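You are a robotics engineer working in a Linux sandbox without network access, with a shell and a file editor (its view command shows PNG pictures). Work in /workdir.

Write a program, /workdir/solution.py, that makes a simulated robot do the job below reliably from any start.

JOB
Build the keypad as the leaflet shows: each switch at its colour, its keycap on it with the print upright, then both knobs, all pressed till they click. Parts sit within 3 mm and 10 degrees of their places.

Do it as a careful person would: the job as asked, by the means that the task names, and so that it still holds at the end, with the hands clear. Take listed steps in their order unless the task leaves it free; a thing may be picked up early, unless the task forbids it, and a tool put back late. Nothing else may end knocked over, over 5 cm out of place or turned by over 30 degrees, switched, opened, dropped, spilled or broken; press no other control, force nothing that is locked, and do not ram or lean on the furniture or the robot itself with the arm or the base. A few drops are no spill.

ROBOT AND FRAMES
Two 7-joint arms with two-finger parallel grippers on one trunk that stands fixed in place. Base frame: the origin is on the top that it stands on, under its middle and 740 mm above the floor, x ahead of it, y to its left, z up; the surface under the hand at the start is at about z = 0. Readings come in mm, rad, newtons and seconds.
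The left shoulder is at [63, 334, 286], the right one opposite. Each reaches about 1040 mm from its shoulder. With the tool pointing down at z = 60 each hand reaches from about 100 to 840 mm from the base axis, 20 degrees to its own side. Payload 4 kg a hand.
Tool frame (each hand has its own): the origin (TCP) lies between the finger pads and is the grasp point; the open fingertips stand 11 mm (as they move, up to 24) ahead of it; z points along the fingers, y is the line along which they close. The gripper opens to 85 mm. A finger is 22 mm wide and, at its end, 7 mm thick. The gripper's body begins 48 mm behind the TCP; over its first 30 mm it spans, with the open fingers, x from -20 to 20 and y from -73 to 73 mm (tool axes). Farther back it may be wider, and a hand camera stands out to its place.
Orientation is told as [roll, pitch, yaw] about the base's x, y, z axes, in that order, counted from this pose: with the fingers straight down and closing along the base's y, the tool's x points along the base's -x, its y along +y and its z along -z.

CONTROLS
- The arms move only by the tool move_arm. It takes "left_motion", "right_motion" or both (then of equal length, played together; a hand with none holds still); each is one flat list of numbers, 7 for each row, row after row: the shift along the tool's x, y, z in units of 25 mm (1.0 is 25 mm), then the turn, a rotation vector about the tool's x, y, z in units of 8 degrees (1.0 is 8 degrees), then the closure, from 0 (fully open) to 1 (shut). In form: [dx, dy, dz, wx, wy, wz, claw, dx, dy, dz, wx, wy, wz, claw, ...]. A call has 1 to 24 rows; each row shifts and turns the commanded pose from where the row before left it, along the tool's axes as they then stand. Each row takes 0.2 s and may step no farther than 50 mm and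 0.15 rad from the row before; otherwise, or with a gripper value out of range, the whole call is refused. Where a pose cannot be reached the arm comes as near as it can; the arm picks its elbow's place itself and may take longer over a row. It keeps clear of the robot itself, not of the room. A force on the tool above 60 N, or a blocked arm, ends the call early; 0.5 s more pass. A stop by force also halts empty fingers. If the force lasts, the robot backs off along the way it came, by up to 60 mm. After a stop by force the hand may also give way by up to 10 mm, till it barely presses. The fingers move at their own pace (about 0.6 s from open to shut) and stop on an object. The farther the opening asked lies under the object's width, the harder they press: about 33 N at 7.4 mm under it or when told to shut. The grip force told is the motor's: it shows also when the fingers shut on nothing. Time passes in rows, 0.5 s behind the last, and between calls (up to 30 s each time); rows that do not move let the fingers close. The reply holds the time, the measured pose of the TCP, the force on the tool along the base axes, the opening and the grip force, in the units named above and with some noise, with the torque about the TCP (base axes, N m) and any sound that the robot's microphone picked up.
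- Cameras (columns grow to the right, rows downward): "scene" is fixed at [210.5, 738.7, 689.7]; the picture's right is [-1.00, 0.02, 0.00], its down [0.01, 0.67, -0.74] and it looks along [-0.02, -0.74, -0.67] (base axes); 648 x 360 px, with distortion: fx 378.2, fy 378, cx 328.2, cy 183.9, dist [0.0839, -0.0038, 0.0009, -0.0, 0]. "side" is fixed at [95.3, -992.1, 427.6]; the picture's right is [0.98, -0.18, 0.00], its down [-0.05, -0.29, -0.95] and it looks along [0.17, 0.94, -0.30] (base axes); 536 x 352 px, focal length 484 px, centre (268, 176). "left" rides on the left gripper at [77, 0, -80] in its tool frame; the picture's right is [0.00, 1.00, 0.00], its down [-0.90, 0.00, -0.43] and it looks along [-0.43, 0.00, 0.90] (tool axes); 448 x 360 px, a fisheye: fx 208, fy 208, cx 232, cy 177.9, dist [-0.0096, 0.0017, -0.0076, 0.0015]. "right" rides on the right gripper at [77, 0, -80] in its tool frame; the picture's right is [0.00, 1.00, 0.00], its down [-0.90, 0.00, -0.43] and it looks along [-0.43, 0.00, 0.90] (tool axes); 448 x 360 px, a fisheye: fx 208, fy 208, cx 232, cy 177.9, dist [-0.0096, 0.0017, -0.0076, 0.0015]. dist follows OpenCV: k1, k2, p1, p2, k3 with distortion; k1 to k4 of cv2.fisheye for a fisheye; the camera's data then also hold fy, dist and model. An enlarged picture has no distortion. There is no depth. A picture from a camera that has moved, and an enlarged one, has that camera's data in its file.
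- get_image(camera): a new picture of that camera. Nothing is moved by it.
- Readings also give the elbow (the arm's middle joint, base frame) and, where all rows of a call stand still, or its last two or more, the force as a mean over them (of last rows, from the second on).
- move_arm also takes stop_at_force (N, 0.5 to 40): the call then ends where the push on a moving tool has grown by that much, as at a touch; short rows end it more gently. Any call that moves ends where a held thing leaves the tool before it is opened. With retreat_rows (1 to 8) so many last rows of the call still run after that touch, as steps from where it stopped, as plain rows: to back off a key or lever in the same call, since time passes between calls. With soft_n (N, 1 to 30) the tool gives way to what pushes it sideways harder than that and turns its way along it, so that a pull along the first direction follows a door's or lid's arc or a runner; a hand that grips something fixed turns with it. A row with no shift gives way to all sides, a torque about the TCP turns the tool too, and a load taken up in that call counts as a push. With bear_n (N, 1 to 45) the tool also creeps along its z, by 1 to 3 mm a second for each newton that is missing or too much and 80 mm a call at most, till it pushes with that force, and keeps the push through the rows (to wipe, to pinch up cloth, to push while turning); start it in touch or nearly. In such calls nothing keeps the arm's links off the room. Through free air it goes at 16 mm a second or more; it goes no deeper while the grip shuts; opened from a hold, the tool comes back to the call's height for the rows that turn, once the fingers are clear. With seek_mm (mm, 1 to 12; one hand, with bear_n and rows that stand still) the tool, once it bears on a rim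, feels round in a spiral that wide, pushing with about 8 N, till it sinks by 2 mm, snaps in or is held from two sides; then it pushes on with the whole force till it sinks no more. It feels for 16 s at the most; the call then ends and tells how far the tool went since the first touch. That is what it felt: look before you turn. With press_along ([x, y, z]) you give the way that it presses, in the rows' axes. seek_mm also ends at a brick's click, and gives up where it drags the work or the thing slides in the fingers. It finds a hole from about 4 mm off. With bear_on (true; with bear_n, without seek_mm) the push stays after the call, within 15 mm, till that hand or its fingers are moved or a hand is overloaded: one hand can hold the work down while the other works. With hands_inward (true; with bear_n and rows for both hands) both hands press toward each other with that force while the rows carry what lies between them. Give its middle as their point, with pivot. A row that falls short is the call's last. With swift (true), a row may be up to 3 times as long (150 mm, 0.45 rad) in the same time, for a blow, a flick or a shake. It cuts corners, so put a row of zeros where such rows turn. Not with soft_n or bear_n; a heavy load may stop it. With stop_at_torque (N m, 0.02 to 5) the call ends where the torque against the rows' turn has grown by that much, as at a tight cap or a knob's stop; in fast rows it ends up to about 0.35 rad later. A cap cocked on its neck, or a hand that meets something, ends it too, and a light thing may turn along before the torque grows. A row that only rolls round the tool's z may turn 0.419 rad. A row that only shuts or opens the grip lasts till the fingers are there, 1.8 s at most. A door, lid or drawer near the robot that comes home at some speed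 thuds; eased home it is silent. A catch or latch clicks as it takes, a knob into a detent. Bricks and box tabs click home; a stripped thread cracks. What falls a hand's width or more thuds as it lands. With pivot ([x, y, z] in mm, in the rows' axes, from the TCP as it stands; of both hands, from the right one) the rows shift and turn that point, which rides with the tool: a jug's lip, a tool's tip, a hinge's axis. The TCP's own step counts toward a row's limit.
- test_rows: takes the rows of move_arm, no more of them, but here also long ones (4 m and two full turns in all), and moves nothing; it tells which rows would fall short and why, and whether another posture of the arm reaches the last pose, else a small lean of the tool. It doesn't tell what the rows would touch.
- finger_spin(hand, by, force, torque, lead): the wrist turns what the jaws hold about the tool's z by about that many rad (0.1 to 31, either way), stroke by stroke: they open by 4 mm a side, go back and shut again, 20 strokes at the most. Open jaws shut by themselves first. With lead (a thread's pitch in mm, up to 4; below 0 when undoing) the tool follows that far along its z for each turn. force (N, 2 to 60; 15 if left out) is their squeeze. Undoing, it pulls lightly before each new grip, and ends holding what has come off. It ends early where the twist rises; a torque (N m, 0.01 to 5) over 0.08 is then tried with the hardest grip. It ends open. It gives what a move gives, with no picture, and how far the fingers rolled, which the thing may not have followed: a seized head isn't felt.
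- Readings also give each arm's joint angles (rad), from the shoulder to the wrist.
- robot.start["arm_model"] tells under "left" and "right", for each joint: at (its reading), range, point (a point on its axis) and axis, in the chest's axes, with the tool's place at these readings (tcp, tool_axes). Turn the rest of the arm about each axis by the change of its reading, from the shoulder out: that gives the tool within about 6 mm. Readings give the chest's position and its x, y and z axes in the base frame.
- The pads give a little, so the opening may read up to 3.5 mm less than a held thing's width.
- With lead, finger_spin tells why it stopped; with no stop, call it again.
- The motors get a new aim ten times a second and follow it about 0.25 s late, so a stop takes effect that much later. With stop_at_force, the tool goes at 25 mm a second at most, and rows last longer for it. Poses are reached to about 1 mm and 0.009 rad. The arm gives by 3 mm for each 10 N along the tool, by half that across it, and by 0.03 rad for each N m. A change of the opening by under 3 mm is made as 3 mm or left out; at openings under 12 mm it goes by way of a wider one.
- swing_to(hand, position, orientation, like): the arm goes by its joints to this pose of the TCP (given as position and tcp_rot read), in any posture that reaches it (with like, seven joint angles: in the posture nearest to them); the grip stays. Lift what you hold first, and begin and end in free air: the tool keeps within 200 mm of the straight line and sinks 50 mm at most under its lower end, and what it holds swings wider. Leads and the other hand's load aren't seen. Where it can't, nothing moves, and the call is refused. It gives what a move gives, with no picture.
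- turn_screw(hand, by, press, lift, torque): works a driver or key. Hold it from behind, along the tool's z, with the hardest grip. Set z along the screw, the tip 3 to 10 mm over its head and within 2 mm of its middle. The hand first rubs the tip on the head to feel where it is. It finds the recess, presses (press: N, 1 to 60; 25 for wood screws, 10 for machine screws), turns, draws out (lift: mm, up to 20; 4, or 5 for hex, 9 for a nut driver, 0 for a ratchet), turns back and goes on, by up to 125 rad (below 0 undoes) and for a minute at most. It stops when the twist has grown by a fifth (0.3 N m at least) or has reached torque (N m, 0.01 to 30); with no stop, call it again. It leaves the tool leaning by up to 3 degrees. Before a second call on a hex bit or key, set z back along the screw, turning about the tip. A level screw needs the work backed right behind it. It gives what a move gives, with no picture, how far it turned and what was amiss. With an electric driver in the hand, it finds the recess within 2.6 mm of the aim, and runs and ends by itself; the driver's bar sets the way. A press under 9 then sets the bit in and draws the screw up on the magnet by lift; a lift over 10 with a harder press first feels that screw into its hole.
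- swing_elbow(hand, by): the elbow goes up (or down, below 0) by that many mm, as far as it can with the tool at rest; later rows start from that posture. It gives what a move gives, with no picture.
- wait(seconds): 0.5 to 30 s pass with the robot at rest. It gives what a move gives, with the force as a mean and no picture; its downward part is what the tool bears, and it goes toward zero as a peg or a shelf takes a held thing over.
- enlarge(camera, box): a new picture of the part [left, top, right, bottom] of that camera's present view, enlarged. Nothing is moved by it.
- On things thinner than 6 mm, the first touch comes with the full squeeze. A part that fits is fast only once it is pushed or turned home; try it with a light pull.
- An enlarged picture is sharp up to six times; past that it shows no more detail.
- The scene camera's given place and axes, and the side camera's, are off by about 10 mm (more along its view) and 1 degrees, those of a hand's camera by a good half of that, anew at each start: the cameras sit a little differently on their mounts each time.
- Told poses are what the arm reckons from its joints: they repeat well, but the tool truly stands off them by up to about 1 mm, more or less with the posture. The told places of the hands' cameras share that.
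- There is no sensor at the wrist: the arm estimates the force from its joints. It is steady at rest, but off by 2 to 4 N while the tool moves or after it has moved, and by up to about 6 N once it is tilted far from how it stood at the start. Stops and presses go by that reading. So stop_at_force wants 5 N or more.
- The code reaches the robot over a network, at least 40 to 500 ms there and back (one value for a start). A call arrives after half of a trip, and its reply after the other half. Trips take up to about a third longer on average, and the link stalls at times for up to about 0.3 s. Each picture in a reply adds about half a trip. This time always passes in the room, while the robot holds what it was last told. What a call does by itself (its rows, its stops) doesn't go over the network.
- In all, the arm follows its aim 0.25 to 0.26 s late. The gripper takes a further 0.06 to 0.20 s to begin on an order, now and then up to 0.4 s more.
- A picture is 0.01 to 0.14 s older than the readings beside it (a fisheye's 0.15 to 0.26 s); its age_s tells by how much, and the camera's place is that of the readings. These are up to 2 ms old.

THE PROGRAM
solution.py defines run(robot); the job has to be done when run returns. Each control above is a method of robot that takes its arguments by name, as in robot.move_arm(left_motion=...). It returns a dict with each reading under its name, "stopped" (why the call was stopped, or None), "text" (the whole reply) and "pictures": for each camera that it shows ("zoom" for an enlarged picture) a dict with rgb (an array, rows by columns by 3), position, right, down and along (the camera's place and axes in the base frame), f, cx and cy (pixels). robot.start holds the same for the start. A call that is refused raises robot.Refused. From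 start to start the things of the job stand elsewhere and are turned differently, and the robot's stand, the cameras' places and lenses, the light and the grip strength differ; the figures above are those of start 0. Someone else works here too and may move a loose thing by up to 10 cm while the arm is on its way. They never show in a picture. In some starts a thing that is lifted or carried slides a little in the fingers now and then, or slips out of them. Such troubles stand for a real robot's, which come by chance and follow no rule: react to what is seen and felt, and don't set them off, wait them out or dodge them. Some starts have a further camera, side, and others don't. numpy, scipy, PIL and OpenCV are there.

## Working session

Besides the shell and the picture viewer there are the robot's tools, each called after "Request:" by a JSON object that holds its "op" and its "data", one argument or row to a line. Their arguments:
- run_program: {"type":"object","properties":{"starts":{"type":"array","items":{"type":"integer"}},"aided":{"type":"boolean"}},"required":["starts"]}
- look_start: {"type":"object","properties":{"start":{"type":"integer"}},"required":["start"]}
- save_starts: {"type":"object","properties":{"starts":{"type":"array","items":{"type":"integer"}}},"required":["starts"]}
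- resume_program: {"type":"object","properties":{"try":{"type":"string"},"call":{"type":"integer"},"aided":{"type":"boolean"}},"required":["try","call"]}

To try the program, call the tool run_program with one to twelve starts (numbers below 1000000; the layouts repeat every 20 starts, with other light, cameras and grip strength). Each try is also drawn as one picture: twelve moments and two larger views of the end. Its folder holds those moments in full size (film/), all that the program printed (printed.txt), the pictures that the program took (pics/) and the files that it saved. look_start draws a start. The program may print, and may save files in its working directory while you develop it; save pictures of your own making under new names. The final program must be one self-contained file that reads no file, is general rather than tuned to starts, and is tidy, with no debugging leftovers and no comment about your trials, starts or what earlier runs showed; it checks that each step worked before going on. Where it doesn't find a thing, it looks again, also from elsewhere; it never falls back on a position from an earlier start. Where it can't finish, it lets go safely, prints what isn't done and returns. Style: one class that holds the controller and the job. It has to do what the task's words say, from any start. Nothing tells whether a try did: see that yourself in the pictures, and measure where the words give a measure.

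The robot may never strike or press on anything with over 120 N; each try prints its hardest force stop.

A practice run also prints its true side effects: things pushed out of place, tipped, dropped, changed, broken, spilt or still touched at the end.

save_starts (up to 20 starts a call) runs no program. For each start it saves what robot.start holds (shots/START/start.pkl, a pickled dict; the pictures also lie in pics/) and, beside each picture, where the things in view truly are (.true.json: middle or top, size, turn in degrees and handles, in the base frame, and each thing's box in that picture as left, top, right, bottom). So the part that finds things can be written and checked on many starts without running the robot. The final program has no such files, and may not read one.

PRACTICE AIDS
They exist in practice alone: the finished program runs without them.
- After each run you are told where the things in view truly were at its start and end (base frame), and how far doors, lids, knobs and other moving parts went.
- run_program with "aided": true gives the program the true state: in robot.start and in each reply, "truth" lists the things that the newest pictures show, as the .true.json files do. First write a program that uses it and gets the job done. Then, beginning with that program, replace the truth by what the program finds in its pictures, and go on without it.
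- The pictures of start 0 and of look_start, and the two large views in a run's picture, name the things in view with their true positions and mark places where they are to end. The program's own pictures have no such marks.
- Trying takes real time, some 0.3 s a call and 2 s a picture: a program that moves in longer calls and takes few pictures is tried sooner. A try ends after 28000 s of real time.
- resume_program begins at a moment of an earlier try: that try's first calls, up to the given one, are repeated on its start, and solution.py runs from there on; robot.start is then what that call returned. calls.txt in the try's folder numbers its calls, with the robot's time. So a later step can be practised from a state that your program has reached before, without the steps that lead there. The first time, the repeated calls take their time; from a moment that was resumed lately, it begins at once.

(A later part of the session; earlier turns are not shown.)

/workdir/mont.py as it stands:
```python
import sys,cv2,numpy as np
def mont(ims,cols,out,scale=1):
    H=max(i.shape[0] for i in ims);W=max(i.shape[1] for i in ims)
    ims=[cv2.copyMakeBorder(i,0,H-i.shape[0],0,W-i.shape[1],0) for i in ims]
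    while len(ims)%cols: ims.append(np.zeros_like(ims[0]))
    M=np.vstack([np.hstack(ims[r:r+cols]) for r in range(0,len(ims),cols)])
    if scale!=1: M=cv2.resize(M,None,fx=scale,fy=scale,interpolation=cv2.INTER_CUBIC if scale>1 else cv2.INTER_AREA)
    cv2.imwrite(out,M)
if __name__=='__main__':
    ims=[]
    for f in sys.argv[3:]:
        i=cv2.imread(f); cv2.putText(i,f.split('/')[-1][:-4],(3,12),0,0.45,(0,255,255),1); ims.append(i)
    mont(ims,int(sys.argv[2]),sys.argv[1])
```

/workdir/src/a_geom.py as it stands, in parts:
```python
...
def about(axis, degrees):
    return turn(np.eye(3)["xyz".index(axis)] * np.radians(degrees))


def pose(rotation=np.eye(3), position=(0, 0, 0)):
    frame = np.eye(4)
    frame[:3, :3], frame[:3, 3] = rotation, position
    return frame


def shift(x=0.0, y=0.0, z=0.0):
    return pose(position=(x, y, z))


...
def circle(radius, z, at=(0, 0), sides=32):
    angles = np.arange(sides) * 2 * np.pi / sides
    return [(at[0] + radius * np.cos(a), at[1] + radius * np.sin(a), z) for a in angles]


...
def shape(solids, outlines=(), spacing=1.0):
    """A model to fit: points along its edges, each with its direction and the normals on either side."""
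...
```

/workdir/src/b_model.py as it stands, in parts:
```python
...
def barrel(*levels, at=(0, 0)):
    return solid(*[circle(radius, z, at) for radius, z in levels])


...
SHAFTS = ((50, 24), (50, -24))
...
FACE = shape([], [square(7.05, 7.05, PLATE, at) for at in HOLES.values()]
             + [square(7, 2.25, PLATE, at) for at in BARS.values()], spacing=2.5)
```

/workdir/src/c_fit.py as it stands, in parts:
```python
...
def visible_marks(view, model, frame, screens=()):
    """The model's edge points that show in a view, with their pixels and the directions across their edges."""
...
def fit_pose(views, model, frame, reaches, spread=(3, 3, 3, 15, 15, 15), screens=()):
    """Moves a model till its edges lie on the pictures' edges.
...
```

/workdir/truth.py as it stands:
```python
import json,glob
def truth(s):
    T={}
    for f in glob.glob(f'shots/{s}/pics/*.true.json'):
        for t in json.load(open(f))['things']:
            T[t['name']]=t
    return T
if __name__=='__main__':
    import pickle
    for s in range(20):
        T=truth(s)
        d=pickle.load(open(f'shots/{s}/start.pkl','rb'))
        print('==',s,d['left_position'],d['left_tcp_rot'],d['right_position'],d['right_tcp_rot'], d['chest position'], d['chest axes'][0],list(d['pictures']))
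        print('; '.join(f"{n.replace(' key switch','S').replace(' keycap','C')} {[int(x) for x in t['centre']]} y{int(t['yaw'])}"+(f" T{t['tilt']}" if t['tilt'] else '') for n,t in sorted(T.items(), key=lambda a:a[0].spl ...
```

```bash
cd /workdir && python truth.py | cut -c1-900 | head -60; ls runs/006_start4 runs/003_start0 | head -120
```

```text
== 0 [376.2, -27.1, 261.6] [0.002, -0.002, 0.002] [412.9, -535.2, 288.0] [0.0, -0.002, -0.003] [0.1, -0.1, 285.9] [1.0, 0.0, 0.0] ['scene', 'right', 'left', 'side']
keypad case [179, 17, 18] y132; redS [409, 281, 12] y-5 T104; orangeS [200, 183, 9] y-46; yellowS [297, 121, 9] y-67; greenS [96, 246, 9] y20; tealS [295, 171, 9] y-23; blueS [408, 82, 9] y167; purpleS [175, 232, 9] y-37; pinkS [383, 378, 9] y23; redC [369, -166, 5] y-146; orangeC [162, -178, 5] y-53; yellowC [287, -114, 11] y-84; greenC [270, -250, 11] y-154; tealC [212, -118, 8] y46 T15; blueC [175, -294, 5] y145; purpleC [243, -202, 11] y-2
== 1 [380.7, 257.8, 318.4] [0.0, 0.0, 0.0] [435.1, -147.3, 342.5] [0.0, 0.0, 0.0] [0.0, -0.0, 285.9] [1.0, 0.0, 0.0] ['scene', 'right', 'left', 'side']
keypad case [133, 134, 18] y-57; redS [425, 358, 9] y-93; orangeS [261, 275, 9] y110; yellowS [261, 226, 9] y-159; greenS [190, 520, 9] y-25; tealS [296, 302, 8] y34 T138; blueS [236, 402, 9] y-6; purpleS [245, 477, 9] y142; pinkS [457, 555, 9] y-165; redC [360, -46, 10] y58 T27; orangeC [293, 42, 11] y-4; yellowC [328, 183, 5] y81; greenC [283, -70, 10] y-60 T29; tealC [293, 86, 11] y-95; blueC [443, -88, 5] y138; purpleC [194, -36, 5] y-62
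== 2 [430.9, 462.4, 287.1] [0.0, 0.0, 0.002] [376.0, 1.9, 263.9] [0.002, 0.0, 0.002] [0.1, 0.0, 285.8] [1.0, 0.0004, 0.0] ['scene', 'right', 'left', 'side']
keypad case [216, 222, 18] y-71; redS [237, 430, 18] y-103; orangeS [136, 409, 9] y86; yellowS [237, 354, 18] y-90; greenS [64, 410, 9] y162; tealS [113, 251, 9] y95; blueS [292, 389, 8] y-154 T104; purpleS [150, 540, 9] y103; pinkS [300, 441, 9] y153; redC [249, 7, 11] y60; orangeC [47, 117, 5] y-92; yellowC [318, 223, 5] y73; greenC [164, -113, 5] y165; tealC [32, 161, 5] y30; blueC [286, -61, 5] y111; purpleC [112, 4, 5] y-113
== 3 [540.0, 57.4, 331.7] [-0.002, 0.0, 0.0] [464.8, -428.0, 310.1] [0.0, -0.001, 0.0] [-0.1, 0.2, 285.9] [1.0, 0.0004, 0.0] ['scene', 'right', 'left', 'side']
keypad case [236, 84, 18] y143; redS [351, 334, 14] y-44 T39; orangeS [170, 194, 9] y84; yellowS [435, 211, 8] y158 T138; greenS [231, 337, 9] y-29; tealS [256, 251, 9] y-123; blueS [352, 260, 13] y85; purpleS [157, 293, 9] y77; pinkS [393, 387, 9] y-107; redC [479, -85, 5] y-86; orangeC [113, -71, 5] y-177; yellowC [341, -36, 9] y-103 T33; greenC [220, -238, 5] y-140; tealC [293, -64, 11] y-95; blueC [365, -258, 5] y-130; purpleC [293, -152, 11] y-2
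== 4 [428.1, 167.6, 335.8] [0.0, 0.0, 0.002] [495.1, -225.5, 243.8] [0.0, -0.002, 0.0] [-0.1, 0.2, 285.8] [1.0, 0.0004, 0.0] ['scene', 'right', 'left', 'side']
keypad case [284, 80, 18] y-176; redS [436, 251, 9] y14; orangeS [161, 129, 9] y25; yellowS [390, 186, 9] y61; greenS [280, 417, 9] y147; tealS [181, 224, 9] y-101; blueS [392, 254, 9] y102; purpleS [249, 301, 9] y-98; pinkS [450, 376, 9] y15; redC [321, -124, 11] y-155; orangeC [278, -87, 11] y50; yellowC [413, -15, 5] y152; greenC [172, -87, 5] y-62; tealC [167, -40, 5] y-151; blueC [469, -144, 5] y-115; purpleC [215, -73, 5] y5
== 5 [434.3, 151.5, 299.0] [0.0, 0.0, 0.0] [513.6, -263.4, 265.2] [0.0, 0.0, 0.002] [0.1, -0.1, 285.8] [1.0, 0.0, 0.0] ['scene', 'right', 'left', 'side']
keypad case [482, -4, 18] y6; redS [266, 53, 18] y8; orangeS [271, -102, 9] y128; yellowS [353, 65, 18] y8; greenS [100, 25, 9] y-158; tealS [407, -117, 9] y-103; blueS [317, 41, 12] y-161 T104; purpleS [381, -165, 9] y40; pinkS [206, 62, 13] y156; redC [753, 42, 11] y-2; orangeC [550, -163, 5] y63; yellowC [595, -46, 5] y-127; greenC [789, -34, 8] y-123 T18; tealC [482, -150, 5] y-93; blueC [797, 38, 11] y-1; purpleC [612, -182, 5] y-112
== 6 [517.0, 167.2, 251.2] [0.0, 0.0, 0.002] [471.6, -270.7, 267.5] [0.0, -0.002, 0.0] [0.0, 0.0, 285.8] [1.0, 0.0004, 0.0] ['scene', 'right', 'left', 'side']
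keypad case [303, 122, 18] y174; redS [393, 229, 9] y-95; orangeS [174, 328, 9] y23; yellowS [386, 274, 9] y-175; greenS [131, 335, 9] y94; tealS [169, 166, 9] y110; blueS [316, 298, 13] y111; purpleS [195, 277, 9] y-46; pinkS [373, 441, 9] y27; redC [337, -102, 11] y-87; orangeC [216, 34, 5] y33; yellowC [425, -3, 5] y-54; greenC [158, -154, 5] y-24; tealC [169, 44, 5] y7; blueC [277, -228, 5] y-180; purpleC [269, -109, 10] y103 T38
== 7 [513.4, 306.3, 255.3] [0.0, -0.002, 0.002] [441.9, -126.3, 269.9] [0.0, 0.0, 0.0] [0.1, -0.1, 285.8] [1.0, 0.0, 0.0] ['scene', 'right', 'left', 'side']
keypad case [301, 189, 18] y12; redS [425, 334, 9] y-65; orangeS [142, 354, 9] y-5; yellowS [436, 404, 9] y-55; greenS [174, 525, 9] y-40; tealS [285, 288, 9] y73; blueS [337, 398, 18] y-90; purpleS [216, 349, 9] y124; pinkS [432, 474, 9] y32; redC [337, -2, 11] y-87; orangeC [293, 42, 11] y-4; yellowC [350, 94, 11] y-49; greenC [162, -106, 5] y86; tealC [293, 86, 11] y-95; blueC [292, -118, 5] y-151; purpleC [302, -11, 11] y93
== 8 [480.3, 253.6, 258.8] [0.0, 0.0, 0.0] [439.3, -135.9, 307.9] [0.002, 0.0, 0.002] [-0.2, 0.0, 285.8] [1.0, 0.0004, 0.0] ['scene', 'right', 'left', 'side']
keypad case [216, 207, 18] y18; redS [337, 442, 18] y-90; orangeS [166, 329, 9] y157; yellowS [391, 274, 9] y94; greenS [122, 453, 9] y-66; tealS [313, 348, 13] y-171; blueS [337, 384, 18] y79; purpleS [198, 384, 9] y66; pinkS [355, 481, 13] y-91; redC [275, -2, 11] y-93; orangeC [236, 46, 11] y-10; yellowC [301, 82, 11] y145; greenC [186, -124, 5] y-33; tealC [241, 90, 11] y-101; blueC [268, -134, 5] y172; purpleC [231, 2, 11] y-8
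== 9 [485.0, 245.5, 285.7] [0.0, 0.0, 0.0] [445.1, -118.5, 265.1] [0.002, -0.002, 0.0] [-0.0, 0.1, 285.7] [1.0, 0.0004, 0.0] ['scene', 'right', 'left', 'side']
keypad case [164, 165, 18] y88; redS [442, 305, 9] y-9; orangeS [293, 298, 18] y-90; yellowS [260, 152, 9] y37; greenS [398, 303, 9] y138; tealS [314, 182, 9] y165; blueS [337, 298, 18] y-90; purpleS [128, 273, 9] y7; pinkS [423, 431, 9] y95; redC [344, -16, 11] y-94; orangeC [306, 33, 11] y-11; yellowC [355, 71, 11] y-91; greenC [279, -78, 9] y-8 T26; tealC [162, 21, 5] y-38; blueC [279, -231, 5] y-28; purpleC [207, -66, 5] y-125
== 10 [368.5, 76.3, 330.8] [0.0, 0.0, 0.002] [464.2, -282.9, 273.8] [0.0, -0.002, 0.0] [0.0, 0.0, 285.9] [1.0, 0.0004, 0.0] ['scene', 'right', 'left', 'side']
keypad case [130, 92, 18] y-172; redS [394, 251, 9] y-80; orangeS [186, 283, 8] y79 T59; yellowS [281, 138, 9] y-124; greenS [189, 431, 9] y55; tealS [244, 204, 9] y108; blueS [367, 337, 9] y105; purpleS [243, 342, 18] y-90; pinkS [392, 428, 9] y170; redC [287, -102, 11] y-87; orangeC [97, -25, 5] y-96; yellowC [286, 98, 5] y-95; greenC [175, -107, 5] y2; tealC [289, 42, 5] y-38; blueC [282, -162, 11] y156; purpleC [243, -102, 11] y-2
== 11 [369.1, 73.4, 332.8] [0.0, 0.0, 0.002] [464.1, -282.0, 255.2] [0.002, 0.0, 0.0] [-0.0, -0.1, 285.6] [1.0, 0.0004, 0.0] ['scene', 'right', 'left', 'side']
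keypad case [322, 128, 18] y-88; redS [432, 258, 9] y-169; orangeS [255, 277, 8] y-84 T104; yellowS [376, 235, 9] y-153; greenS [159, 351, 9] y41; tealS [217, 274, 9] y170; blueS [337, 298, 18] y-90; purpleS [293, 342, 18] y-90; pinkS [237, 416, 9] y-28; redC [347, -140, 11] y107; orangeC [236, -42, 5] y107; yellowC [482, 128, 5] y-161; greenC [255, -207, 5] y-27; tealC [216, 75, 5] y-139; blueC [410, -222, 5] y-171; purpleC [190, -66, 5] y-101
== 12 [425.8, 174.0, 347.5] [0.0, -0.002, 0.002] [493.1, -227.4, 314.3] [0.0, 0.0, 0.0] [-0.1, -0.1, 285.9] [1.0, 0.0004, 0.0] ['scene', 'right', 'left', 'side']
keypad case [150, 112, 18] y174; redS [287, 342, 18] y-90; orangeS [189, 309, 9] y-5; yellowS [311, 174, 9] y-40; greenS [187, 394, 8] y-62 T104; tealS [193, 205, 9] y-27; blueS [320, 267, 8] y79 T138; purpleS [266, 324, 12] y163 T104; pinkS [397, 339, 9] y-147; redC [314, -126, 11] y-72; orangeC [277, 44, 5] y108; yellowC [307, -32, 11] y-147; greenC [90, -53, 5] y-153; tealC [94, -13, 5] y131; blueC [329, -196, 9] y13 T30; purpleC [150, -49, 5] y-123
== 13 [451.1, 91.5, 248.2] [0.0, 0.0, 0.0] [367.5, -276.0, 332.8] [0.0, 0.0, 0.0] [0.1, 0.1, 285.7] [1.0, 0.0, 0.0] ['scene', 'right', 'left', 'side']
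keypad case [172, 60, 18] y168; redS [338, 226, 18] y-91; orangeS [293, 169, 18] y-124; yellowS [350, 117, 13] y-104; greenS [122, 277, 9] y-152; tealS [179, 152, 9] y171; blueS [417, 138, 9] y107; purpleS [294, 226, 18] y-91; pinkS [282, 363, 9] y-175; redC [439, -165, 5] y-51; orangeC [227, -123, 5] y-86; yellowC [403, -91, 5] y49; greenC [128, -118, 5] y99; tealC [190, -67, 5] y-154; blueC [419, -215, 5] y75; purpleC [293, -152, 11] y-2
== 14 [440.1, 132.5, 263.1] [0.0, 0.002, 0.0] [457.1, -294.9, 350.1] [0.002, -0.002, 0.0] [0.0, 0.1, 286.0] [1.0, 0.0004, 0.0] ['scene', 'right', 'left', 'side']
keypad case [298, 125, 18] y-94; redS [334, 363, 18] y-93; orangeS [212, 249, 9] y131; yellowS [462, 204, 9] y171; greenS [314, 453, 8] y-100 T138; tealS [267, 264, 13] y81; blueS [332, 319, 18] y-93; purpleS [228, 290, 9] y19; pinkS [425, 283, 9] y-152; redC [435, -95, 5] y161; orangeC [134, -40, 5] y-19; yellowC [324, -87, 11] y-176; greenC [254, -192, 11] y16; tealC [215, 103, 5] y-111; blueC [393, -130, 5] y-8; purpleC [277, -142, 11] y-7
== 15 [431.5, 158.7, 283.8] [0.0, 0.0, 0.002] [479.6, -256.6, 313.8] [0.0, -0.002, 0.0] [-0.0, -0.0, 285.9] [1.0, 0.0004, 0.0] ['scene', 'right', 'left', 'side']
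keypad case [272, 123, 18] y-93; redS [451, 332, 9] y-58; orangeS [293, 298, 18] y-90; yellowS [415, 166, 9] y51; greenS [192, 308, 9] y-144; tealS [307, 233, 12] y105 T104; blueS [471, 218, 9] y6; purpleS [320, 332, 13] y-123; pinkS [414, 289, 9] y90; redC [464, -67, 5] y-179; orangeC [293, -58, 11] y-4; yellowC [423, -5, 5] y180; greenC [221, -167, 5] y85; tealC [189, 81, 5] y-80; blueC [362, -171, 8] y-145 T21; purpleC [293, -102, 11] y-2
== 16 [432.7, 155.7, 296.0] [0.0, 0.0, 0.0] [475.1, -264.6, 348.7] [0.0, 0.0, -0.002] [0.0, 0.2, 285.8] [1.0, 0.0004, 0.0] ['scene', 'right', 'left', 'side']
keypad case [272, 175, 18] y41; redS [372, 389, 9] y10; orangeS [135, 324, 9] y83; yellowS [389, 316, 8] y-177 T138; greenS [119, 422, 9] y123; tealS [199, 339, 9] y103; blueS [317, 347, 13] y82; purpleS [293, 392, 18] y-90; pinkS [354, 447, 13] y-138; redC [397, -66, 5] y-114; orangeC [226, -18, 5] y-4; yellowC [337, 36, 11] y-84; greenC [285, -192, 5] y148; tealC [153, 171, 5] y156; blueC [210, -202, 5] y51; purpleC [275, -109, 11] y-170
== 17 [436.9, 143.8, 304.6] [0.0, 0.0, 0.0] [469.2, -274.9, 249.3] [0.0, -0.002, 0.0] [0.1, -0.2, 285.8] [1.0, 0.0, 0.0] ['scene', 'right', 'left', 'side']
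keypad case [270, 108, 18] y-76; redS [372, 319, 18] y-94; orangeS [123, 288, 9] y-37; yellowS [367, 232, 18] y-94; greenS [274, 379, 9] y-8; tealS [162, 231, 9] y-104; blueS [370, 275, 18] y-94; purpleS [290, 367, 8] y-114 T76; pinkS [437, 413, 9] y-3; redC [384, -127, 8] y-88 T27; orangeC [134, -4, 5] y-130; yellowC [355, -41, 11] y-82; greenC [255, -144, 5] y29; tealC [161, 59, 5] y54; blueC [360, -173, 11] y-84; purpleC [314, -130, 11] y0
== 18 [543.1, 14.4, 351.3] [-0.002, 0.002, 0.002] [466.9, -445.6, 286.6] [0.0, -0.002, -0.002] [-0.2, -0.0, 285.9] [1.0, 0.0004, 0.0] ['scene', 'right', 'left', 'side']
keypad case [196, -22, 18] y-178; redS [419, 256, 18] y-85; orangeS [246, 146, 9] y-110; yellowS [427, 168, 18] y-85; greenS [112, 217, 9] y1; tealS [182, 93, 9] y2; blueS [423, 212, 18] y-85; purpleS [283, 176, 9] y30; pinkS [415, 300, 18] y-85; redC [337, -202, 11] y-87; orangeC [323, -30, 5] y172; yellowC [369, 16, 5] y-83; greenC [220, -180, 5] y113; tealC [319, -114, 11] y-29; blueC [275, -310, 5] y8; purpleC [269, -246, 9] y-73 T25
== 19 [434.8, 150.3, 303.7] [0.0, 0.0, 0.0] [425.8, -173.3, 347.5] [0.0, 0.0, 0.002] [-0.0, -0.1, 285.9] [1.0, 0.0004, 0.0] ['scene', 'right', 'left', 'side']
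keypad case [285, 118, 18] y-81; redS [381, 365, 9] y57; orangeS [189, 290, 9] y156; yellowS [430, 224, 9] y-120; greenS [250, 447, 9] y-113; tealS [168, 158, 9] y178; blueS [337, 298, 18] y-90; purpleS [187, 349, 9] y-65; pinkS [294, 440, 9] y-42; redC [437, 10, 5] y62; orangeC [166, 4, 5] y66; yellowC [377, 94, 5] y-46; greenC [173, -176, 5] y82; tealC [293, -14, 11] y-95; blueC [470, -88, 5] y-123; purpleC [177, -71, 5] y-46
runs/003_start0:
calls.txt
case0.pkl
case0.png
case1.pkl
case1.png
film
film.png
kn.pkl
kn.png
leaf.pkl
leaf.png
leaf0.pkl
leaf0.png
leaf1.pkl
leaf1.png
leaf2.pkl
leaf2.png
leaf3.pkl
leaf3.png
leaf4.pkl
leaf4.png
leaf5.pkl
leaf5.png
mount.pk
pics
printed.txt
rs0.pkl
rs0.png
rs1.pkl
rs1.png
rs2.pkl
rs2.png
shaft0.pkl
shaft0.png
shaft1.pkl
shaft1.png
solution.py
yc0.pkl
yc0.png
yc1.pkl
yc1.png
yc2.pkl
yc2.png
ys0.pkl
ys0.png
ys1.pkl
ys1.png
ys2.pkl
ys2.png

runs/006_start4:
001_cal.pkl
001_cal.png
002_cal.pkl
002_cal.png
003_pre.pkl
003_pre.png
004_held.pkl
004_held.png
005_case.pkl
005_case.png
006_held.pkl
006_held.png
007_case.pkl
007_case.png
008_in.pkl
008_in.png
009_in.pkl
009_in.png
010_pre.pkl
010_pre.png
011_held.pkl
011_held.png
012_case.pkl
012_case.png
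013_held.pkl
013_held.png
014_case.pkl
014_case.png
015_in.pkl
015_in.png
016_case.pkl
016_case.png
017_shaft0.pkl
017_shaft0.png
018_shaft0.pkl
018_shaft0.png
019_case.pkl
019_case.png
020_shaft1.pkl
020_shaft1.png
021_shaft1.pkl
021_shaft1.png
022_case.pkl
022_case.png
023_shaft2.pkl
023_shaft2.png
024_shaft2.pkl
024_shaft2.png
025_knob0.pkl
025_knob0.png
026_knob1.pkl
026_knob1.png
027_knob2.pkl
027_knob2.png
calls.txt
case0.pk
case1.pk
case2.pk
film
film.png
pics
printed.txt
solution.py
```

View /workdir/start0/pics/000_scene.png

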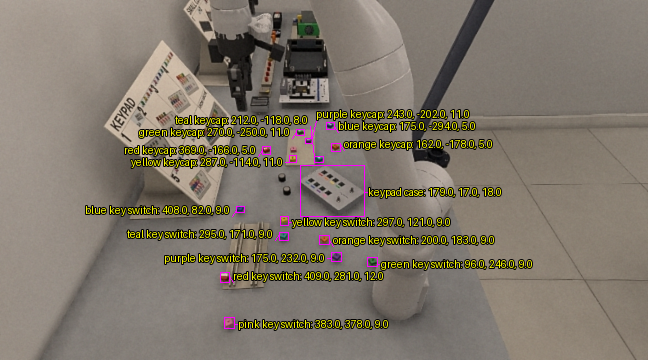

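```bash
cd /workdir && cat runs/006_start4/printed.txt | cut -c1-260; python - <<'E'
import pickle,cv2,glob
from mont import mont
ims=[]
for n in ('003_pre','004_held','006_held','007_case','010_pre','011_held','013_held','014_case','020_shaft1','023_shaft2','026_knob1','027_knob2'):
    p=pickle.load(open(f'runs/006_start4/{n}.pkl','rb')); im=p['rgb'][:,:,::-1].copy(); cv2.putText(im,n,(3,12),0,.45,(0,255,255),1); ims.append(im)
mont(ims,4,'v/m.png')
E
```

```text
mount [ 7.56  5.63  8.05  0.45  0.08 -1.06] 0.775912676976663
 fit pre [390.28 186.93   0.93   0.12  -0.27 -28.43] 0.86
down [389.7, 186.3, 35.1] aim [390.1 186.9  35.7] F [0.3, -0.9, 0.3] w 26.3 0.1 []
grip [389.7, 186.3, 35.1] aim [390.1 186.9  35.7] F [0.3, -0.9, 0.3] w 13.7 45.1 []
lift [390.3, 186.5, 86.1] aim [390.1 186.9  85.7] F [0.9, -0.5, -0.6] w 13.7 45.0 []
 fit held [296.63  56.63  32.52   1.39  -6.21   5.02] 0.57
   in hand [  0.73   0.73 -34.48   1.57  -6.37   1.11]
 fit case [ 283.84   78.54    0.53   -0.08    0.05 -175.44] 1.0
   rel [ 0.97  1.16 18.31  1.1  -6.31  0.46]
 fit held [294.79  57.31  29.04   4.96  -8.14   6.66] 0.56
   in hand [ -0.51   2.6  -30.44   6.29 -14.75   3.21]
 fit case [ 284.05   78.76    0.3     0.      0.16 -175.38] 0.91
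   rel [-1.02  1.81 15.08  4.52 -8.32  2.06]
push6 [304.1, 56.8, 53.9] aim [304.1  56.8  53.9] F [0.7, -0.2, 2.1] w 13.7 44.5 ['stopped in row 4 (left hand): the force on the tool changed by as much as was asked; the commanded pose now li']
   rel [-0.17  0.11 10.57 -0.04  0.37 -0.  ]
push12 [303.6, 56.9, 53.7] aim [303.6  56.9  53.7] F [-0.2, 0.1, 0.5] w 13.7 45.0 ['stopped in row 6 (left hand): the force on the tool changed by as much as was asked; the commanded pose now li']
   rel [-0.41  0.15 10.3  -0.25 -0.13 -0.07]
push20 [303.9, 56.6, 53.8] aim [303.9  56.6  53.8] F [0.2, -0.6, 1.9] w 13.7 44.8 ['stopped in row 10 (left hand): the force on the tool changed by as much as was asked; the commanded pose now l']
   rel [-0.24 -0.01 10.42  0.05  0.08 -0.15]
push30 [303.7, 56.6, 53.6] aim [303.7  56.6  53.6] F [0.6, 0.1, 1.2] w 13.7 45.2 ['stopped in row 14 (left hand): the force on the tool changed by as much as was asked; the commanded pose now l']
   rel [-0.44  0.03 10.22  0.05  0.08 -0.26]
push40 [303.4, 56.6, 52.9] aim [303.4  56.6  52.9] F [0.4, -0.2, 0.8] w 13.7 45.0 ['stopped in row 18 (left hand): the force on the tool changed by as much as was asked; the commanded pose now l']
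   rel [-0.74 -0.03  9.52  0.05  0.08  0.26]
 fit in [296.97  55.11  13.27   0.46  -2.49   4.59] 0.42
   rel [ 0.98 -0.59 -0.69  0.25 -2.5  -0.03]
open [304.5, 56.6, 53.0] aim [303.4  56.6  52.9] F [0.5, -0.1, 0.3] w 24.5 0.1 []
 fit in [295.72  54.49  18.7   -5.72  -1.21   7.17] 0.64
   rel [-0.32 -1.09  4.75 -5.87 -0.97  2.56]
 fit pre [412.61 -14.71   1.67   0.23  -0.93 -28.4 ] 0.91
down [413.1, -14.3, 29.1] aim [412.2 -14.7  28.5] F [1.4, 0.1, 0.3] w 28.4 0.1 []
grip [413.1, -14.3, 29.1] aim [412.2 -14.7  28.5] F [1.4, 0.2, 0.4] w 15.8 45.2 []
lift [413.4, -14.4, 78.8] aim [412.2 -14.7  78.5] F [0.4, -0.4, 0.3] w 15.8 44.7 []
 fit held [296.49  56.7   42.92   0.48   2.36   4.93] 0.86
   in hand [ -0.24  -0.04 -27.98   0.8    1.54   0.12]
 fit case [ 283.71   78.85    0.18   -0.09    0.12 -175.4 ] 1.0
   rel [ 0.92  0.95 14.78  0.49  2.29  0.32]
 fit held [293.99  56.56  40.26  -0.49  -2.7    4.9 ] 0.68
   in hand [ -2.75   1.06 -23.07   0.2   -1.18   0.09]
 fit case [ 283.78   78.76    0.51   -0.1     0.13 -175.4 ] 0.99
   rel [-1.65  1.11 11.79 -0.68 -2.74  0.3 ]
OFF [299.03608515  54.84591225  57.46621009] [297.9, 55.5, 62.4] None
push6 [299.0, 54.6, 62.9] aim [299.   54.6  62.9] F [1.2, -0.3, 2.1] w 15.8 44.3 ['stopped in row 5 (left hand): the force on the tool changed by as much as was asked; the commanded pose now li']
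   rel [-0.17 -0.19 11.45  0.12  0.24  0.18]
push12 [299.7, 54.7, 63.0] aim [299.7  54.7  63. ] F [0.1, 0.3, 0.3] w 15.8 44.7 ['stopped in row 6 (left hand): the force on the tool changed by as much as was asked; the commanded pose now li']
   rel [ 0.75 -0.18 11.52  0.01 -0.27  0.07]
push20 [299.5, 52.7, 57.6] aim [299.5  52.7  57.6] F [1.8, -1.4, 1.4] w 15.8 44.5 ['heard: snap', 'stopped in row 16 (left hand): the force on the tool changed by as much as was asked; the commanded pose now l']
   rel [ 0.39 -2.2   6.12 -0.05 -0.27  0.18]
push30 [300.4, 53.7, 57.7] aim [300.4  53.7  57.7] F [1.8, -1.6, 1.7] w 15.8 44.8 ['stopped in row 15 (left hand): the force on the tool changed by as much as was asked; the commanded pose now l']
   rel [ 1.33 -1.4   6.22 -0.4  -0.16 -0.1 ]
push40 [300.5, 54.2, 57.4] aim [300.5  54.2  57.4] F [0.1, -2.1, 1.6] w 15.8 44.4 ['stopped in row 20 (left hand): the force on the tool changed by as much as was asked; the commanded pose now l']
   rel [ 1.26 -0.73  5.96  0.01  0.36 -0.28]
open [299.4, 55.2, 56.8] aim [300.5  54.2  57.4] F [1.4, -0.4, -0.1] w 25.6 0.1 []
 fit in [295.02  53.86  29.33   1.42  -4.84   3.85] 0.47
   rel [-0.83 -1.68  0.87  1.14 -4.96 -0.75]
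 fit case [ 282.43   78.13    0.04   -0.03    0.1  -174.91] 0.52
OFF [210.79599409  95.90811516  97.65915654] [214.6, 89.2, 99.6] None
 fit case [ 282.2    78.45    0.47   -0.13    0.2  -174.96] 0.53
 fit case [ 283.01   78.06    0.45   -0.04    0.24 -174.87] 0.51
```

View /workdir/v/m.png

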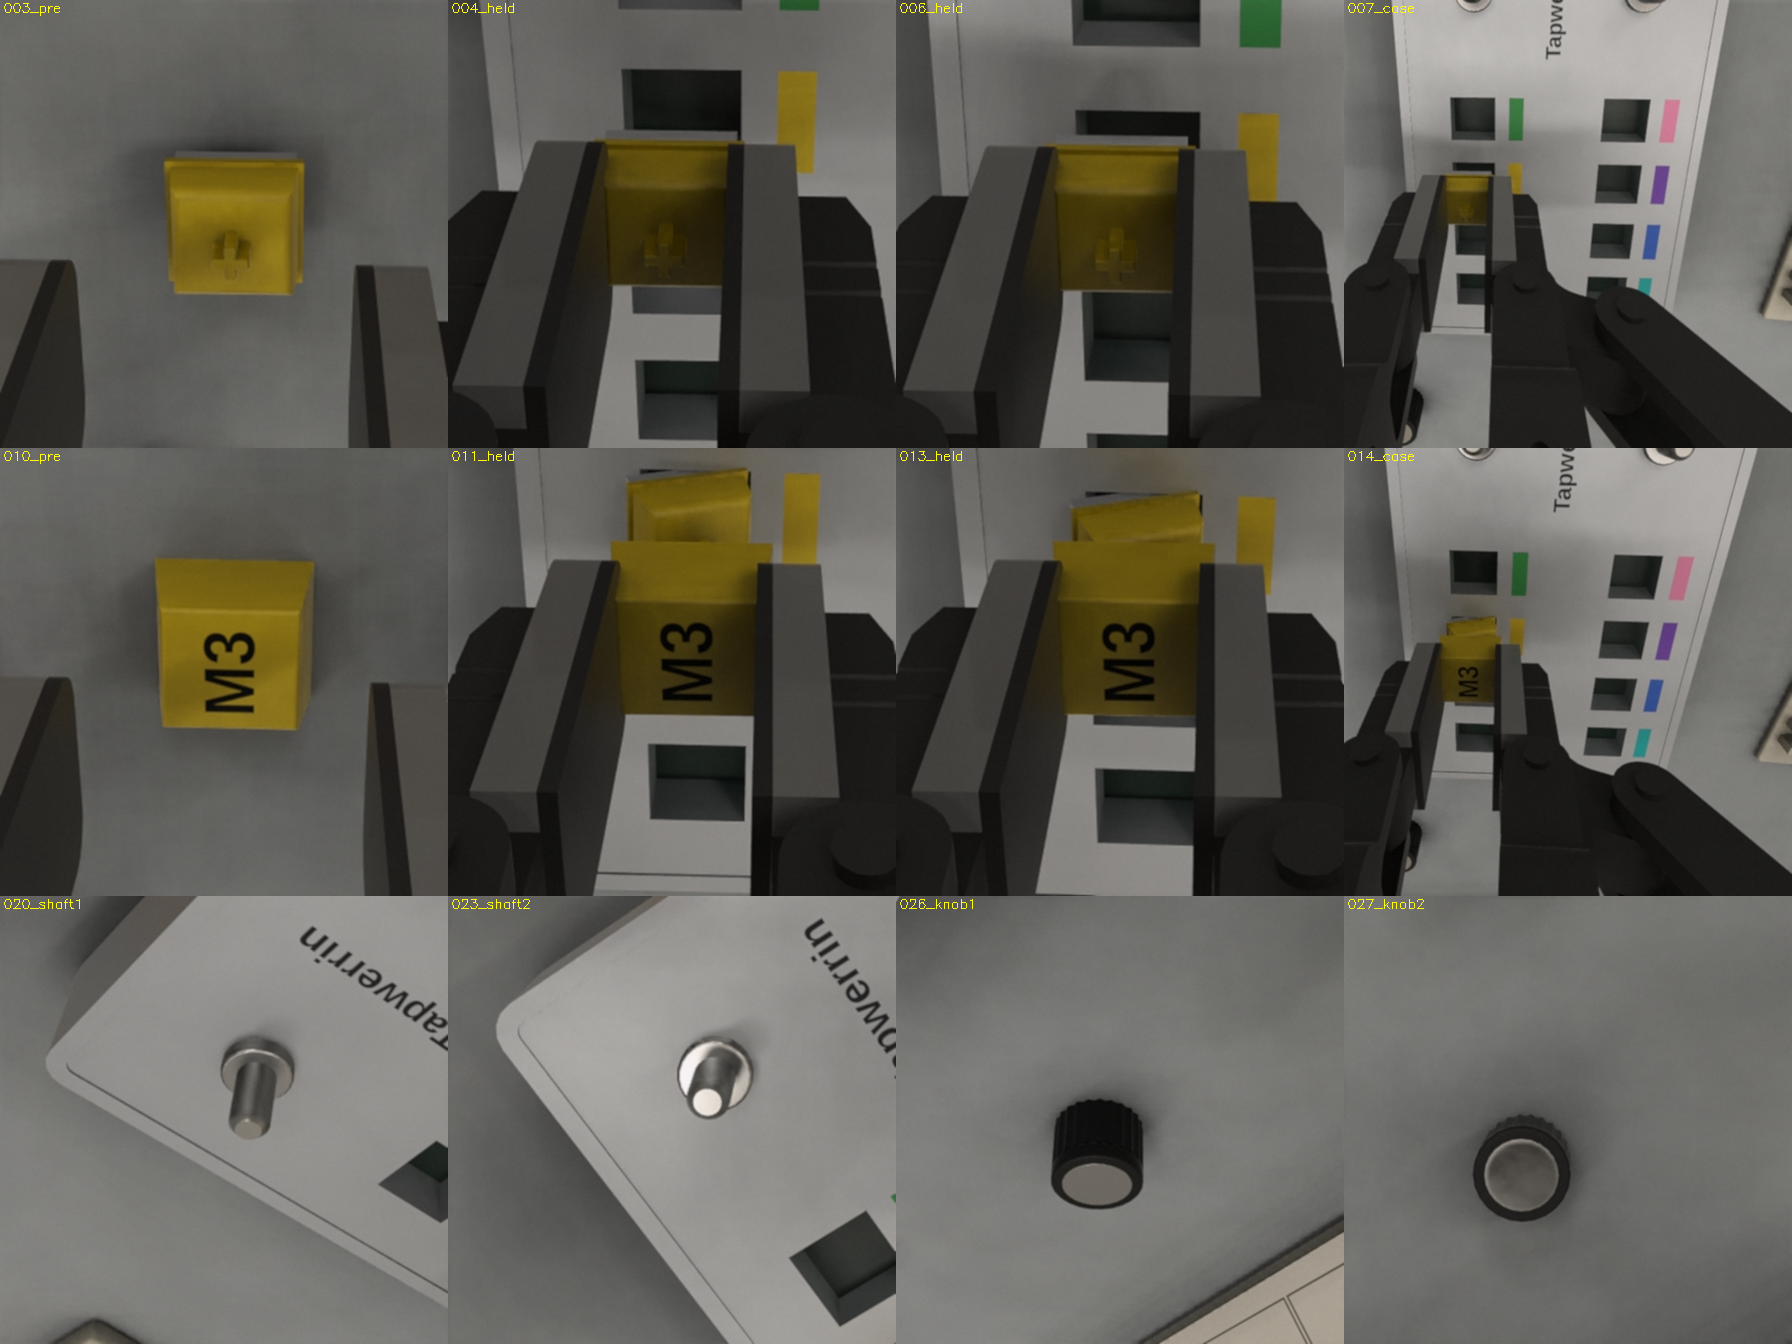

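```bash
cd /workdir && cat g4.py | head -50; cat > off.py <<'E'
# offline helpers on top of the real code
import pickle,glob,sys,os
for _f in ('head','a_geom','b_model','c_fit'): exec(open(f'/workdir/src/{_f}.py').read())
from mont import mont
np.set_printoptions(suppress=True,linewidth=200,precision=2)
def lv(f):
    d=pickle.load(open(f,'rb')); d['light']=cv2.GaussianBlur((d['rgb'].astype(np.float32)/255)**1.6,(0,0),0.7); return Record(**d)
def p6(T): return np.r_[T[:3,3],np.degrees(Rotation.from_matrix(T[:3,:3]).as_rotvec())].round(2)
def draw(v,model,T,im=None,col=(0,255,0),screens=(),r=10):
    im=v.rgb[:,:,::-1].copy() if im is None else im
    for u in visible_marks(v,model,T,screens)[1]: cv2.circle(im,tuple((u*16).astype(int)),r,col,-1,cv2.LINE_AA,4)
    return im
E
cat > t1.py <<'E'
from off import *
R='runs/006_start4/'
vs=[lv(glob.glob(R+f'0{n}_*.pkl')[0]) for n in (25,26,27)]
ims=[v.rgb[:,:,::-1].copy() for v in vs]
mont(ims,3,'v/m.png')
cs=[lv(glob.glob(R+f'0{n}_*.pkl')[0]) for n in (16,19,22)]
best=[]
for dx in np.arange(-6,7,2):
  for dy in np.arange(-6,7,2):
    T,sh=fit_pose(cs,FACE,pose(about('z',-175.4),(283+dx,78+dy,0)),(2,1.3,.8,.5,.3),(2,2,1,1,1,4)); best.append((sh,p6(T),T))
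best.sort(key=lambda a:-a[0]); print(best[0][:2]); case=best[0][2]
sv=[lv(glob.glob(R+f'0{n}_*.pkl')[0]) for n in (17,20,23,18,21,24)]
SH=shape([barrel((5.5,22),(5.5,24)),barrel((3,24),(3,35.3),(2.2,36))],spacing=.7)
ims=[]
for i,v in enumerate(sv):
    T,sh=fit_pose([cs[i%3]],FACE,case,(1,.5,.3),(1,1,1,1,1,1))
    ims.append(draw(v,SH,T@shift(*SHAFTS[i//3])))
mont(ims+[v.rgb[:,:,::-1] for v in vs],3,'v/m.png')
E
python t1.py
```

```text
from dv import *
from scipy.optimize import least_squares
np.set_printoptions(suppress=True,linewidth=200)
M=ld('runs/003_start0/mount.pk')
def V(n): return mkview(ld(f'runs/003_start0/{n}.pkl'),M)
def sw(g):
    zp,b0,z1,b1,z2,fl,z3,u0,u1,z4,fr,z5,sl,st,pr=g
    sq=lambda h,z:square(h,h,z)
    k=(u0-u1)/(z4-z3)
    return [solid(sq(fl,z2),sq(fl,z3)),
      solid(sq(u0,z3),sq(u1+k*fr*.8,z4-fr*.8),sq(u1-fr*.2,z4-fr*.25),sq(u1-fr*.8,z4)),
      solid(square(sl,st,z4),square(sl,st,z5)),solid(square(st,sl,z4),square(st,sl,z5)),
      solid(sq(b0,zp),sq(b1,z1),sq(b1,z2)),solid(circle(pr,0,sides=16),circle(pr,zp,sides=16))]
def cap(g): return [solid(square(g[0],g[0],0),square(g[1],g[1],g[2]))]
def refine(build,g,items,fixed,outl=lambda g:(),rounds=(1.0,.7,.5,.4,.3,.3)):
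    g=np.array(g,float); free=[i for i in range(len(g)) if i not in fixed]
    for reach in rounds:
        m=shape(build(g),outl(g),0.5)
        for it in items: it[1],it[2]=fit_pose([it[0]],m,it[1],(reach,reach*.7),(1,1,1,2,2,2))
        # derivative of marks wrt params by nearest mark
        tree=[]
        J=[]
        def res(gg,Ts,obs):
            mm=shape(build(gg),outl(gg),0.5)
            return mm
        obs=[]
        for v,T,_ in items:
            pts,px,ac,dep=visible_marks(v,m,T); gr=np.median(dep)/v.f
            off,s=find_edges(v,px,ac,reach/gr); obs.append((pts,px,ac,off*gr,np.clip(s/.15,0,1),gr))
        cols=[]
        for i in free:
            gg=g.copy(); gg[i]+=1e-3; mm=shape(build(gg),outl(gg),0.5); tr=cKDTree(mm.marks[:,0])
            cols.append(np.concatenate([((project(v,apply(T,mm.marks[tr.query(o[0])[1],0]))[0]-o[1])*o[2]).sum(1)*o[5]/1e-3 for (v,T,_),o in zip(items,obs)]))
        for k in range(len(items)):
            for j in range(6):
                d=np.zeros(6); d[j]=1e-3
                cols.append(np.concatenate([((project(v,apply(T@pose(turn(d[3:]/10),d[:3]),o[0]))[0]-o[1])*o[2]).sum(1)*o[5]/1e-3*(kk==k) for kk,((v,T,_),o) in enumerate(zip(items,obs))]))
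        A=np.array(cols).T; A[abs(A)>5]=0; b=np.concatenate([o[3] for o in obs]); w0=np.concatenate([o[4] for o in obs]); x=np.zeros(A.shape[1])
        for _ in range(8):
            w=w0**2/(1+((A@x-b)/max(.07,reach/5))**2); x=np.linalg.solve(A.T@(A*w[:,None])+np.eye(len(x))*.3,A.T@(w*b))
        g[free]+=x[:len(free)]
        for k,it in enumerate(items): d=x[len(free)+6*k:][:6]; it[1]=it[1]@pose(turn(d[3:]/10),d[:3])
    print(g.round(2),[round(i[2],2) for i in items])
    for it in items: print(p6(it[1]))
    return g,shape(build(g),outl(g),0.4)
def init(v,m,T):
    best=max((fit_pose([v],m,shift(dx,dy)@T,(2,1.5,1,.6,.4),(3,3,1.5,2,2,2)) for dx in(-1.5,0,1.5) for dy in (-1.5,0,1.5)),key=lambda a:a[1]); return [v,*best]
if __name__=='__main__':
    g=[3.3,5.9,4.7,6.95,8.3,7.8,9.3,7.2,6.3,14.9,.8,18.5,2.05,.6,2]
    m=shape(sw(g))
(0.8186992868889411, array([ 282.45,   82.55,   -0.14,    0.13,   -0.09, -174.92]))
```

View /workdir/v/m.png

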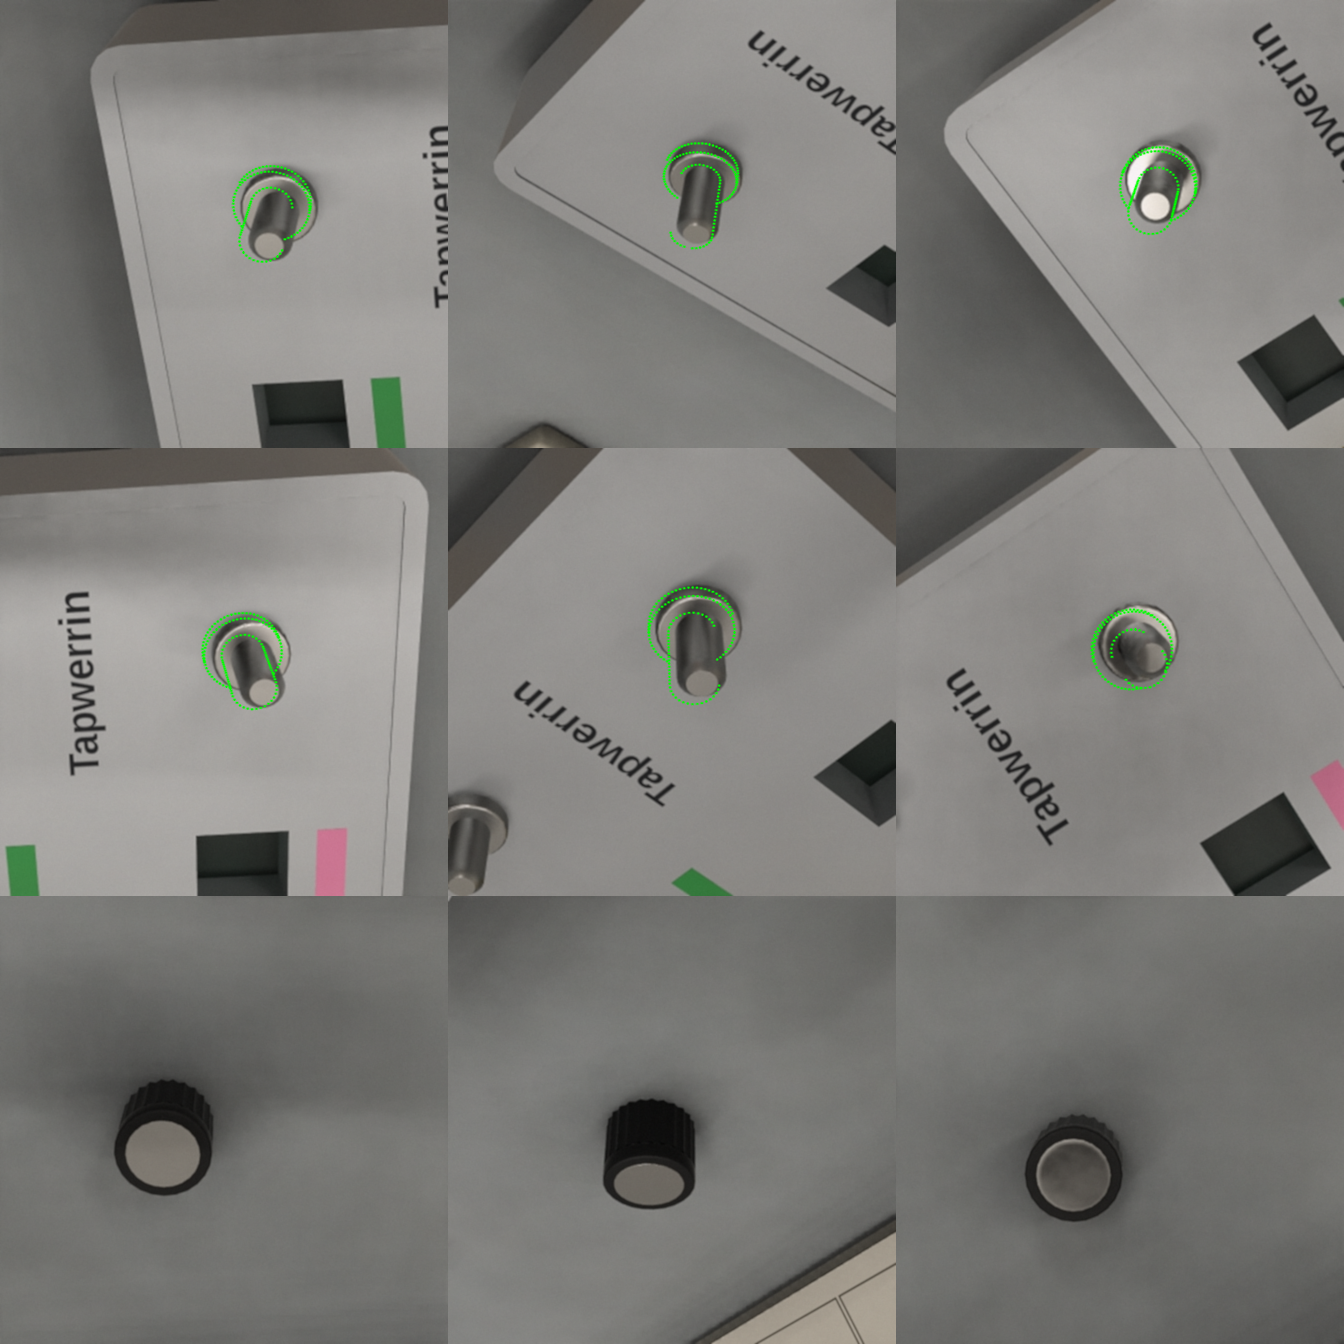

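```bash
cd /workdir && cat > t1.py <<'E'
from off import *
R='runs/006_start4/'
cs=[lv(glob.glob(R+f'0{n}_*.pkl')[0]) for n in (16,19,22)]
case=pose(about('z',-174.9),(282.45,82.55,0))
ims=[]
for v in cs:
    best=max((fit_pose([v],FACE,shift(dx,dy)@case,(2,1.3,.8,.5,.3,.3),(2,2,2,1,1,4)) for dx in (-2,0,2) for dy in (-2,0,2)),key=lambda a:a[1]); T,sh=best; print(p6(T),sh,p6(v.tool),v.f,v.centre); 
    T2,sh=fit_pose([v],FACE,case,(1,.5,.3),(1,1,1,1,1,1)); print(p6(T2),sh)
    ims.append(draw(v,FACE,T))
mont(ims,3,'v/m.png',1.3)
E
python t1.py; cat runs/006_start4/calls.txt | tail -32 | cut -c1-150
```

```text
[ 282.02   82.58    0.05   -0.08    0.07 -174.91] 0.9130329227482268 [ 229.4    68.    104.      0.63 -180.     -0.45] 486.5 [219.   83.2]
[ 282.04   82.59    0.03   -0.06    0.08 -174.91] 0.9126663460473459
[ 281.91   82.9     0.4    -0.06    0.2  -174.95] 0.9180838308544651 [214.6   89.2   99.6   63.71 154.05 -10.77] 478.8 [111.2 140.4]
[ 282.02   82.85    0.31   -0.01    0.16 -174.95] 0.9172530831188387
[ 282.6    82.5     0.48   -0.08    0.15 -174.88] 0.8787998717734565 [ 238.1    61.5   103.9   -43.8  -164.65   -3.8 ] 448.2 [128.8  97.4]
[ 282.62   82.49    0.45   -0.07    0.15 -174.89] 0.8776748797723617
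45 52.6 s enlarge
46 53.8 s move_arm
47 55.4 s move_arm
48 57.4 s move_arm
49 61.1 s move_arm
50 64.9 s move_arm
51 69.5 s move_arm
52 70.5 s move_arm
53 71.6 s move_arm
54 71.7 s enlarge
55 72.8 s move_arm
56 74.3 s move_arm
57 75.5 s move_arm
58 75.6 s enlarge
59 75.9 s enlarge
60 76.2 s enlarge
61 79.0 s move_arm
62 79.1 s enlarge
63 79.3 s enlarge
64 79.6 s enlarge
65 81.5 s move_arm
66 81.6 s enlarge
67 81.8 s enlarge
68 82.0 s enlarge
69 84.1 s move_arm
70 85.5 s move_arm
71 85.7 s enlarge
72 88.5 s move_arm
73 88.6 s enlarge
74 91.6 s move_arm
75 91.8 s enlarge
76 93.7 s move_arm
```

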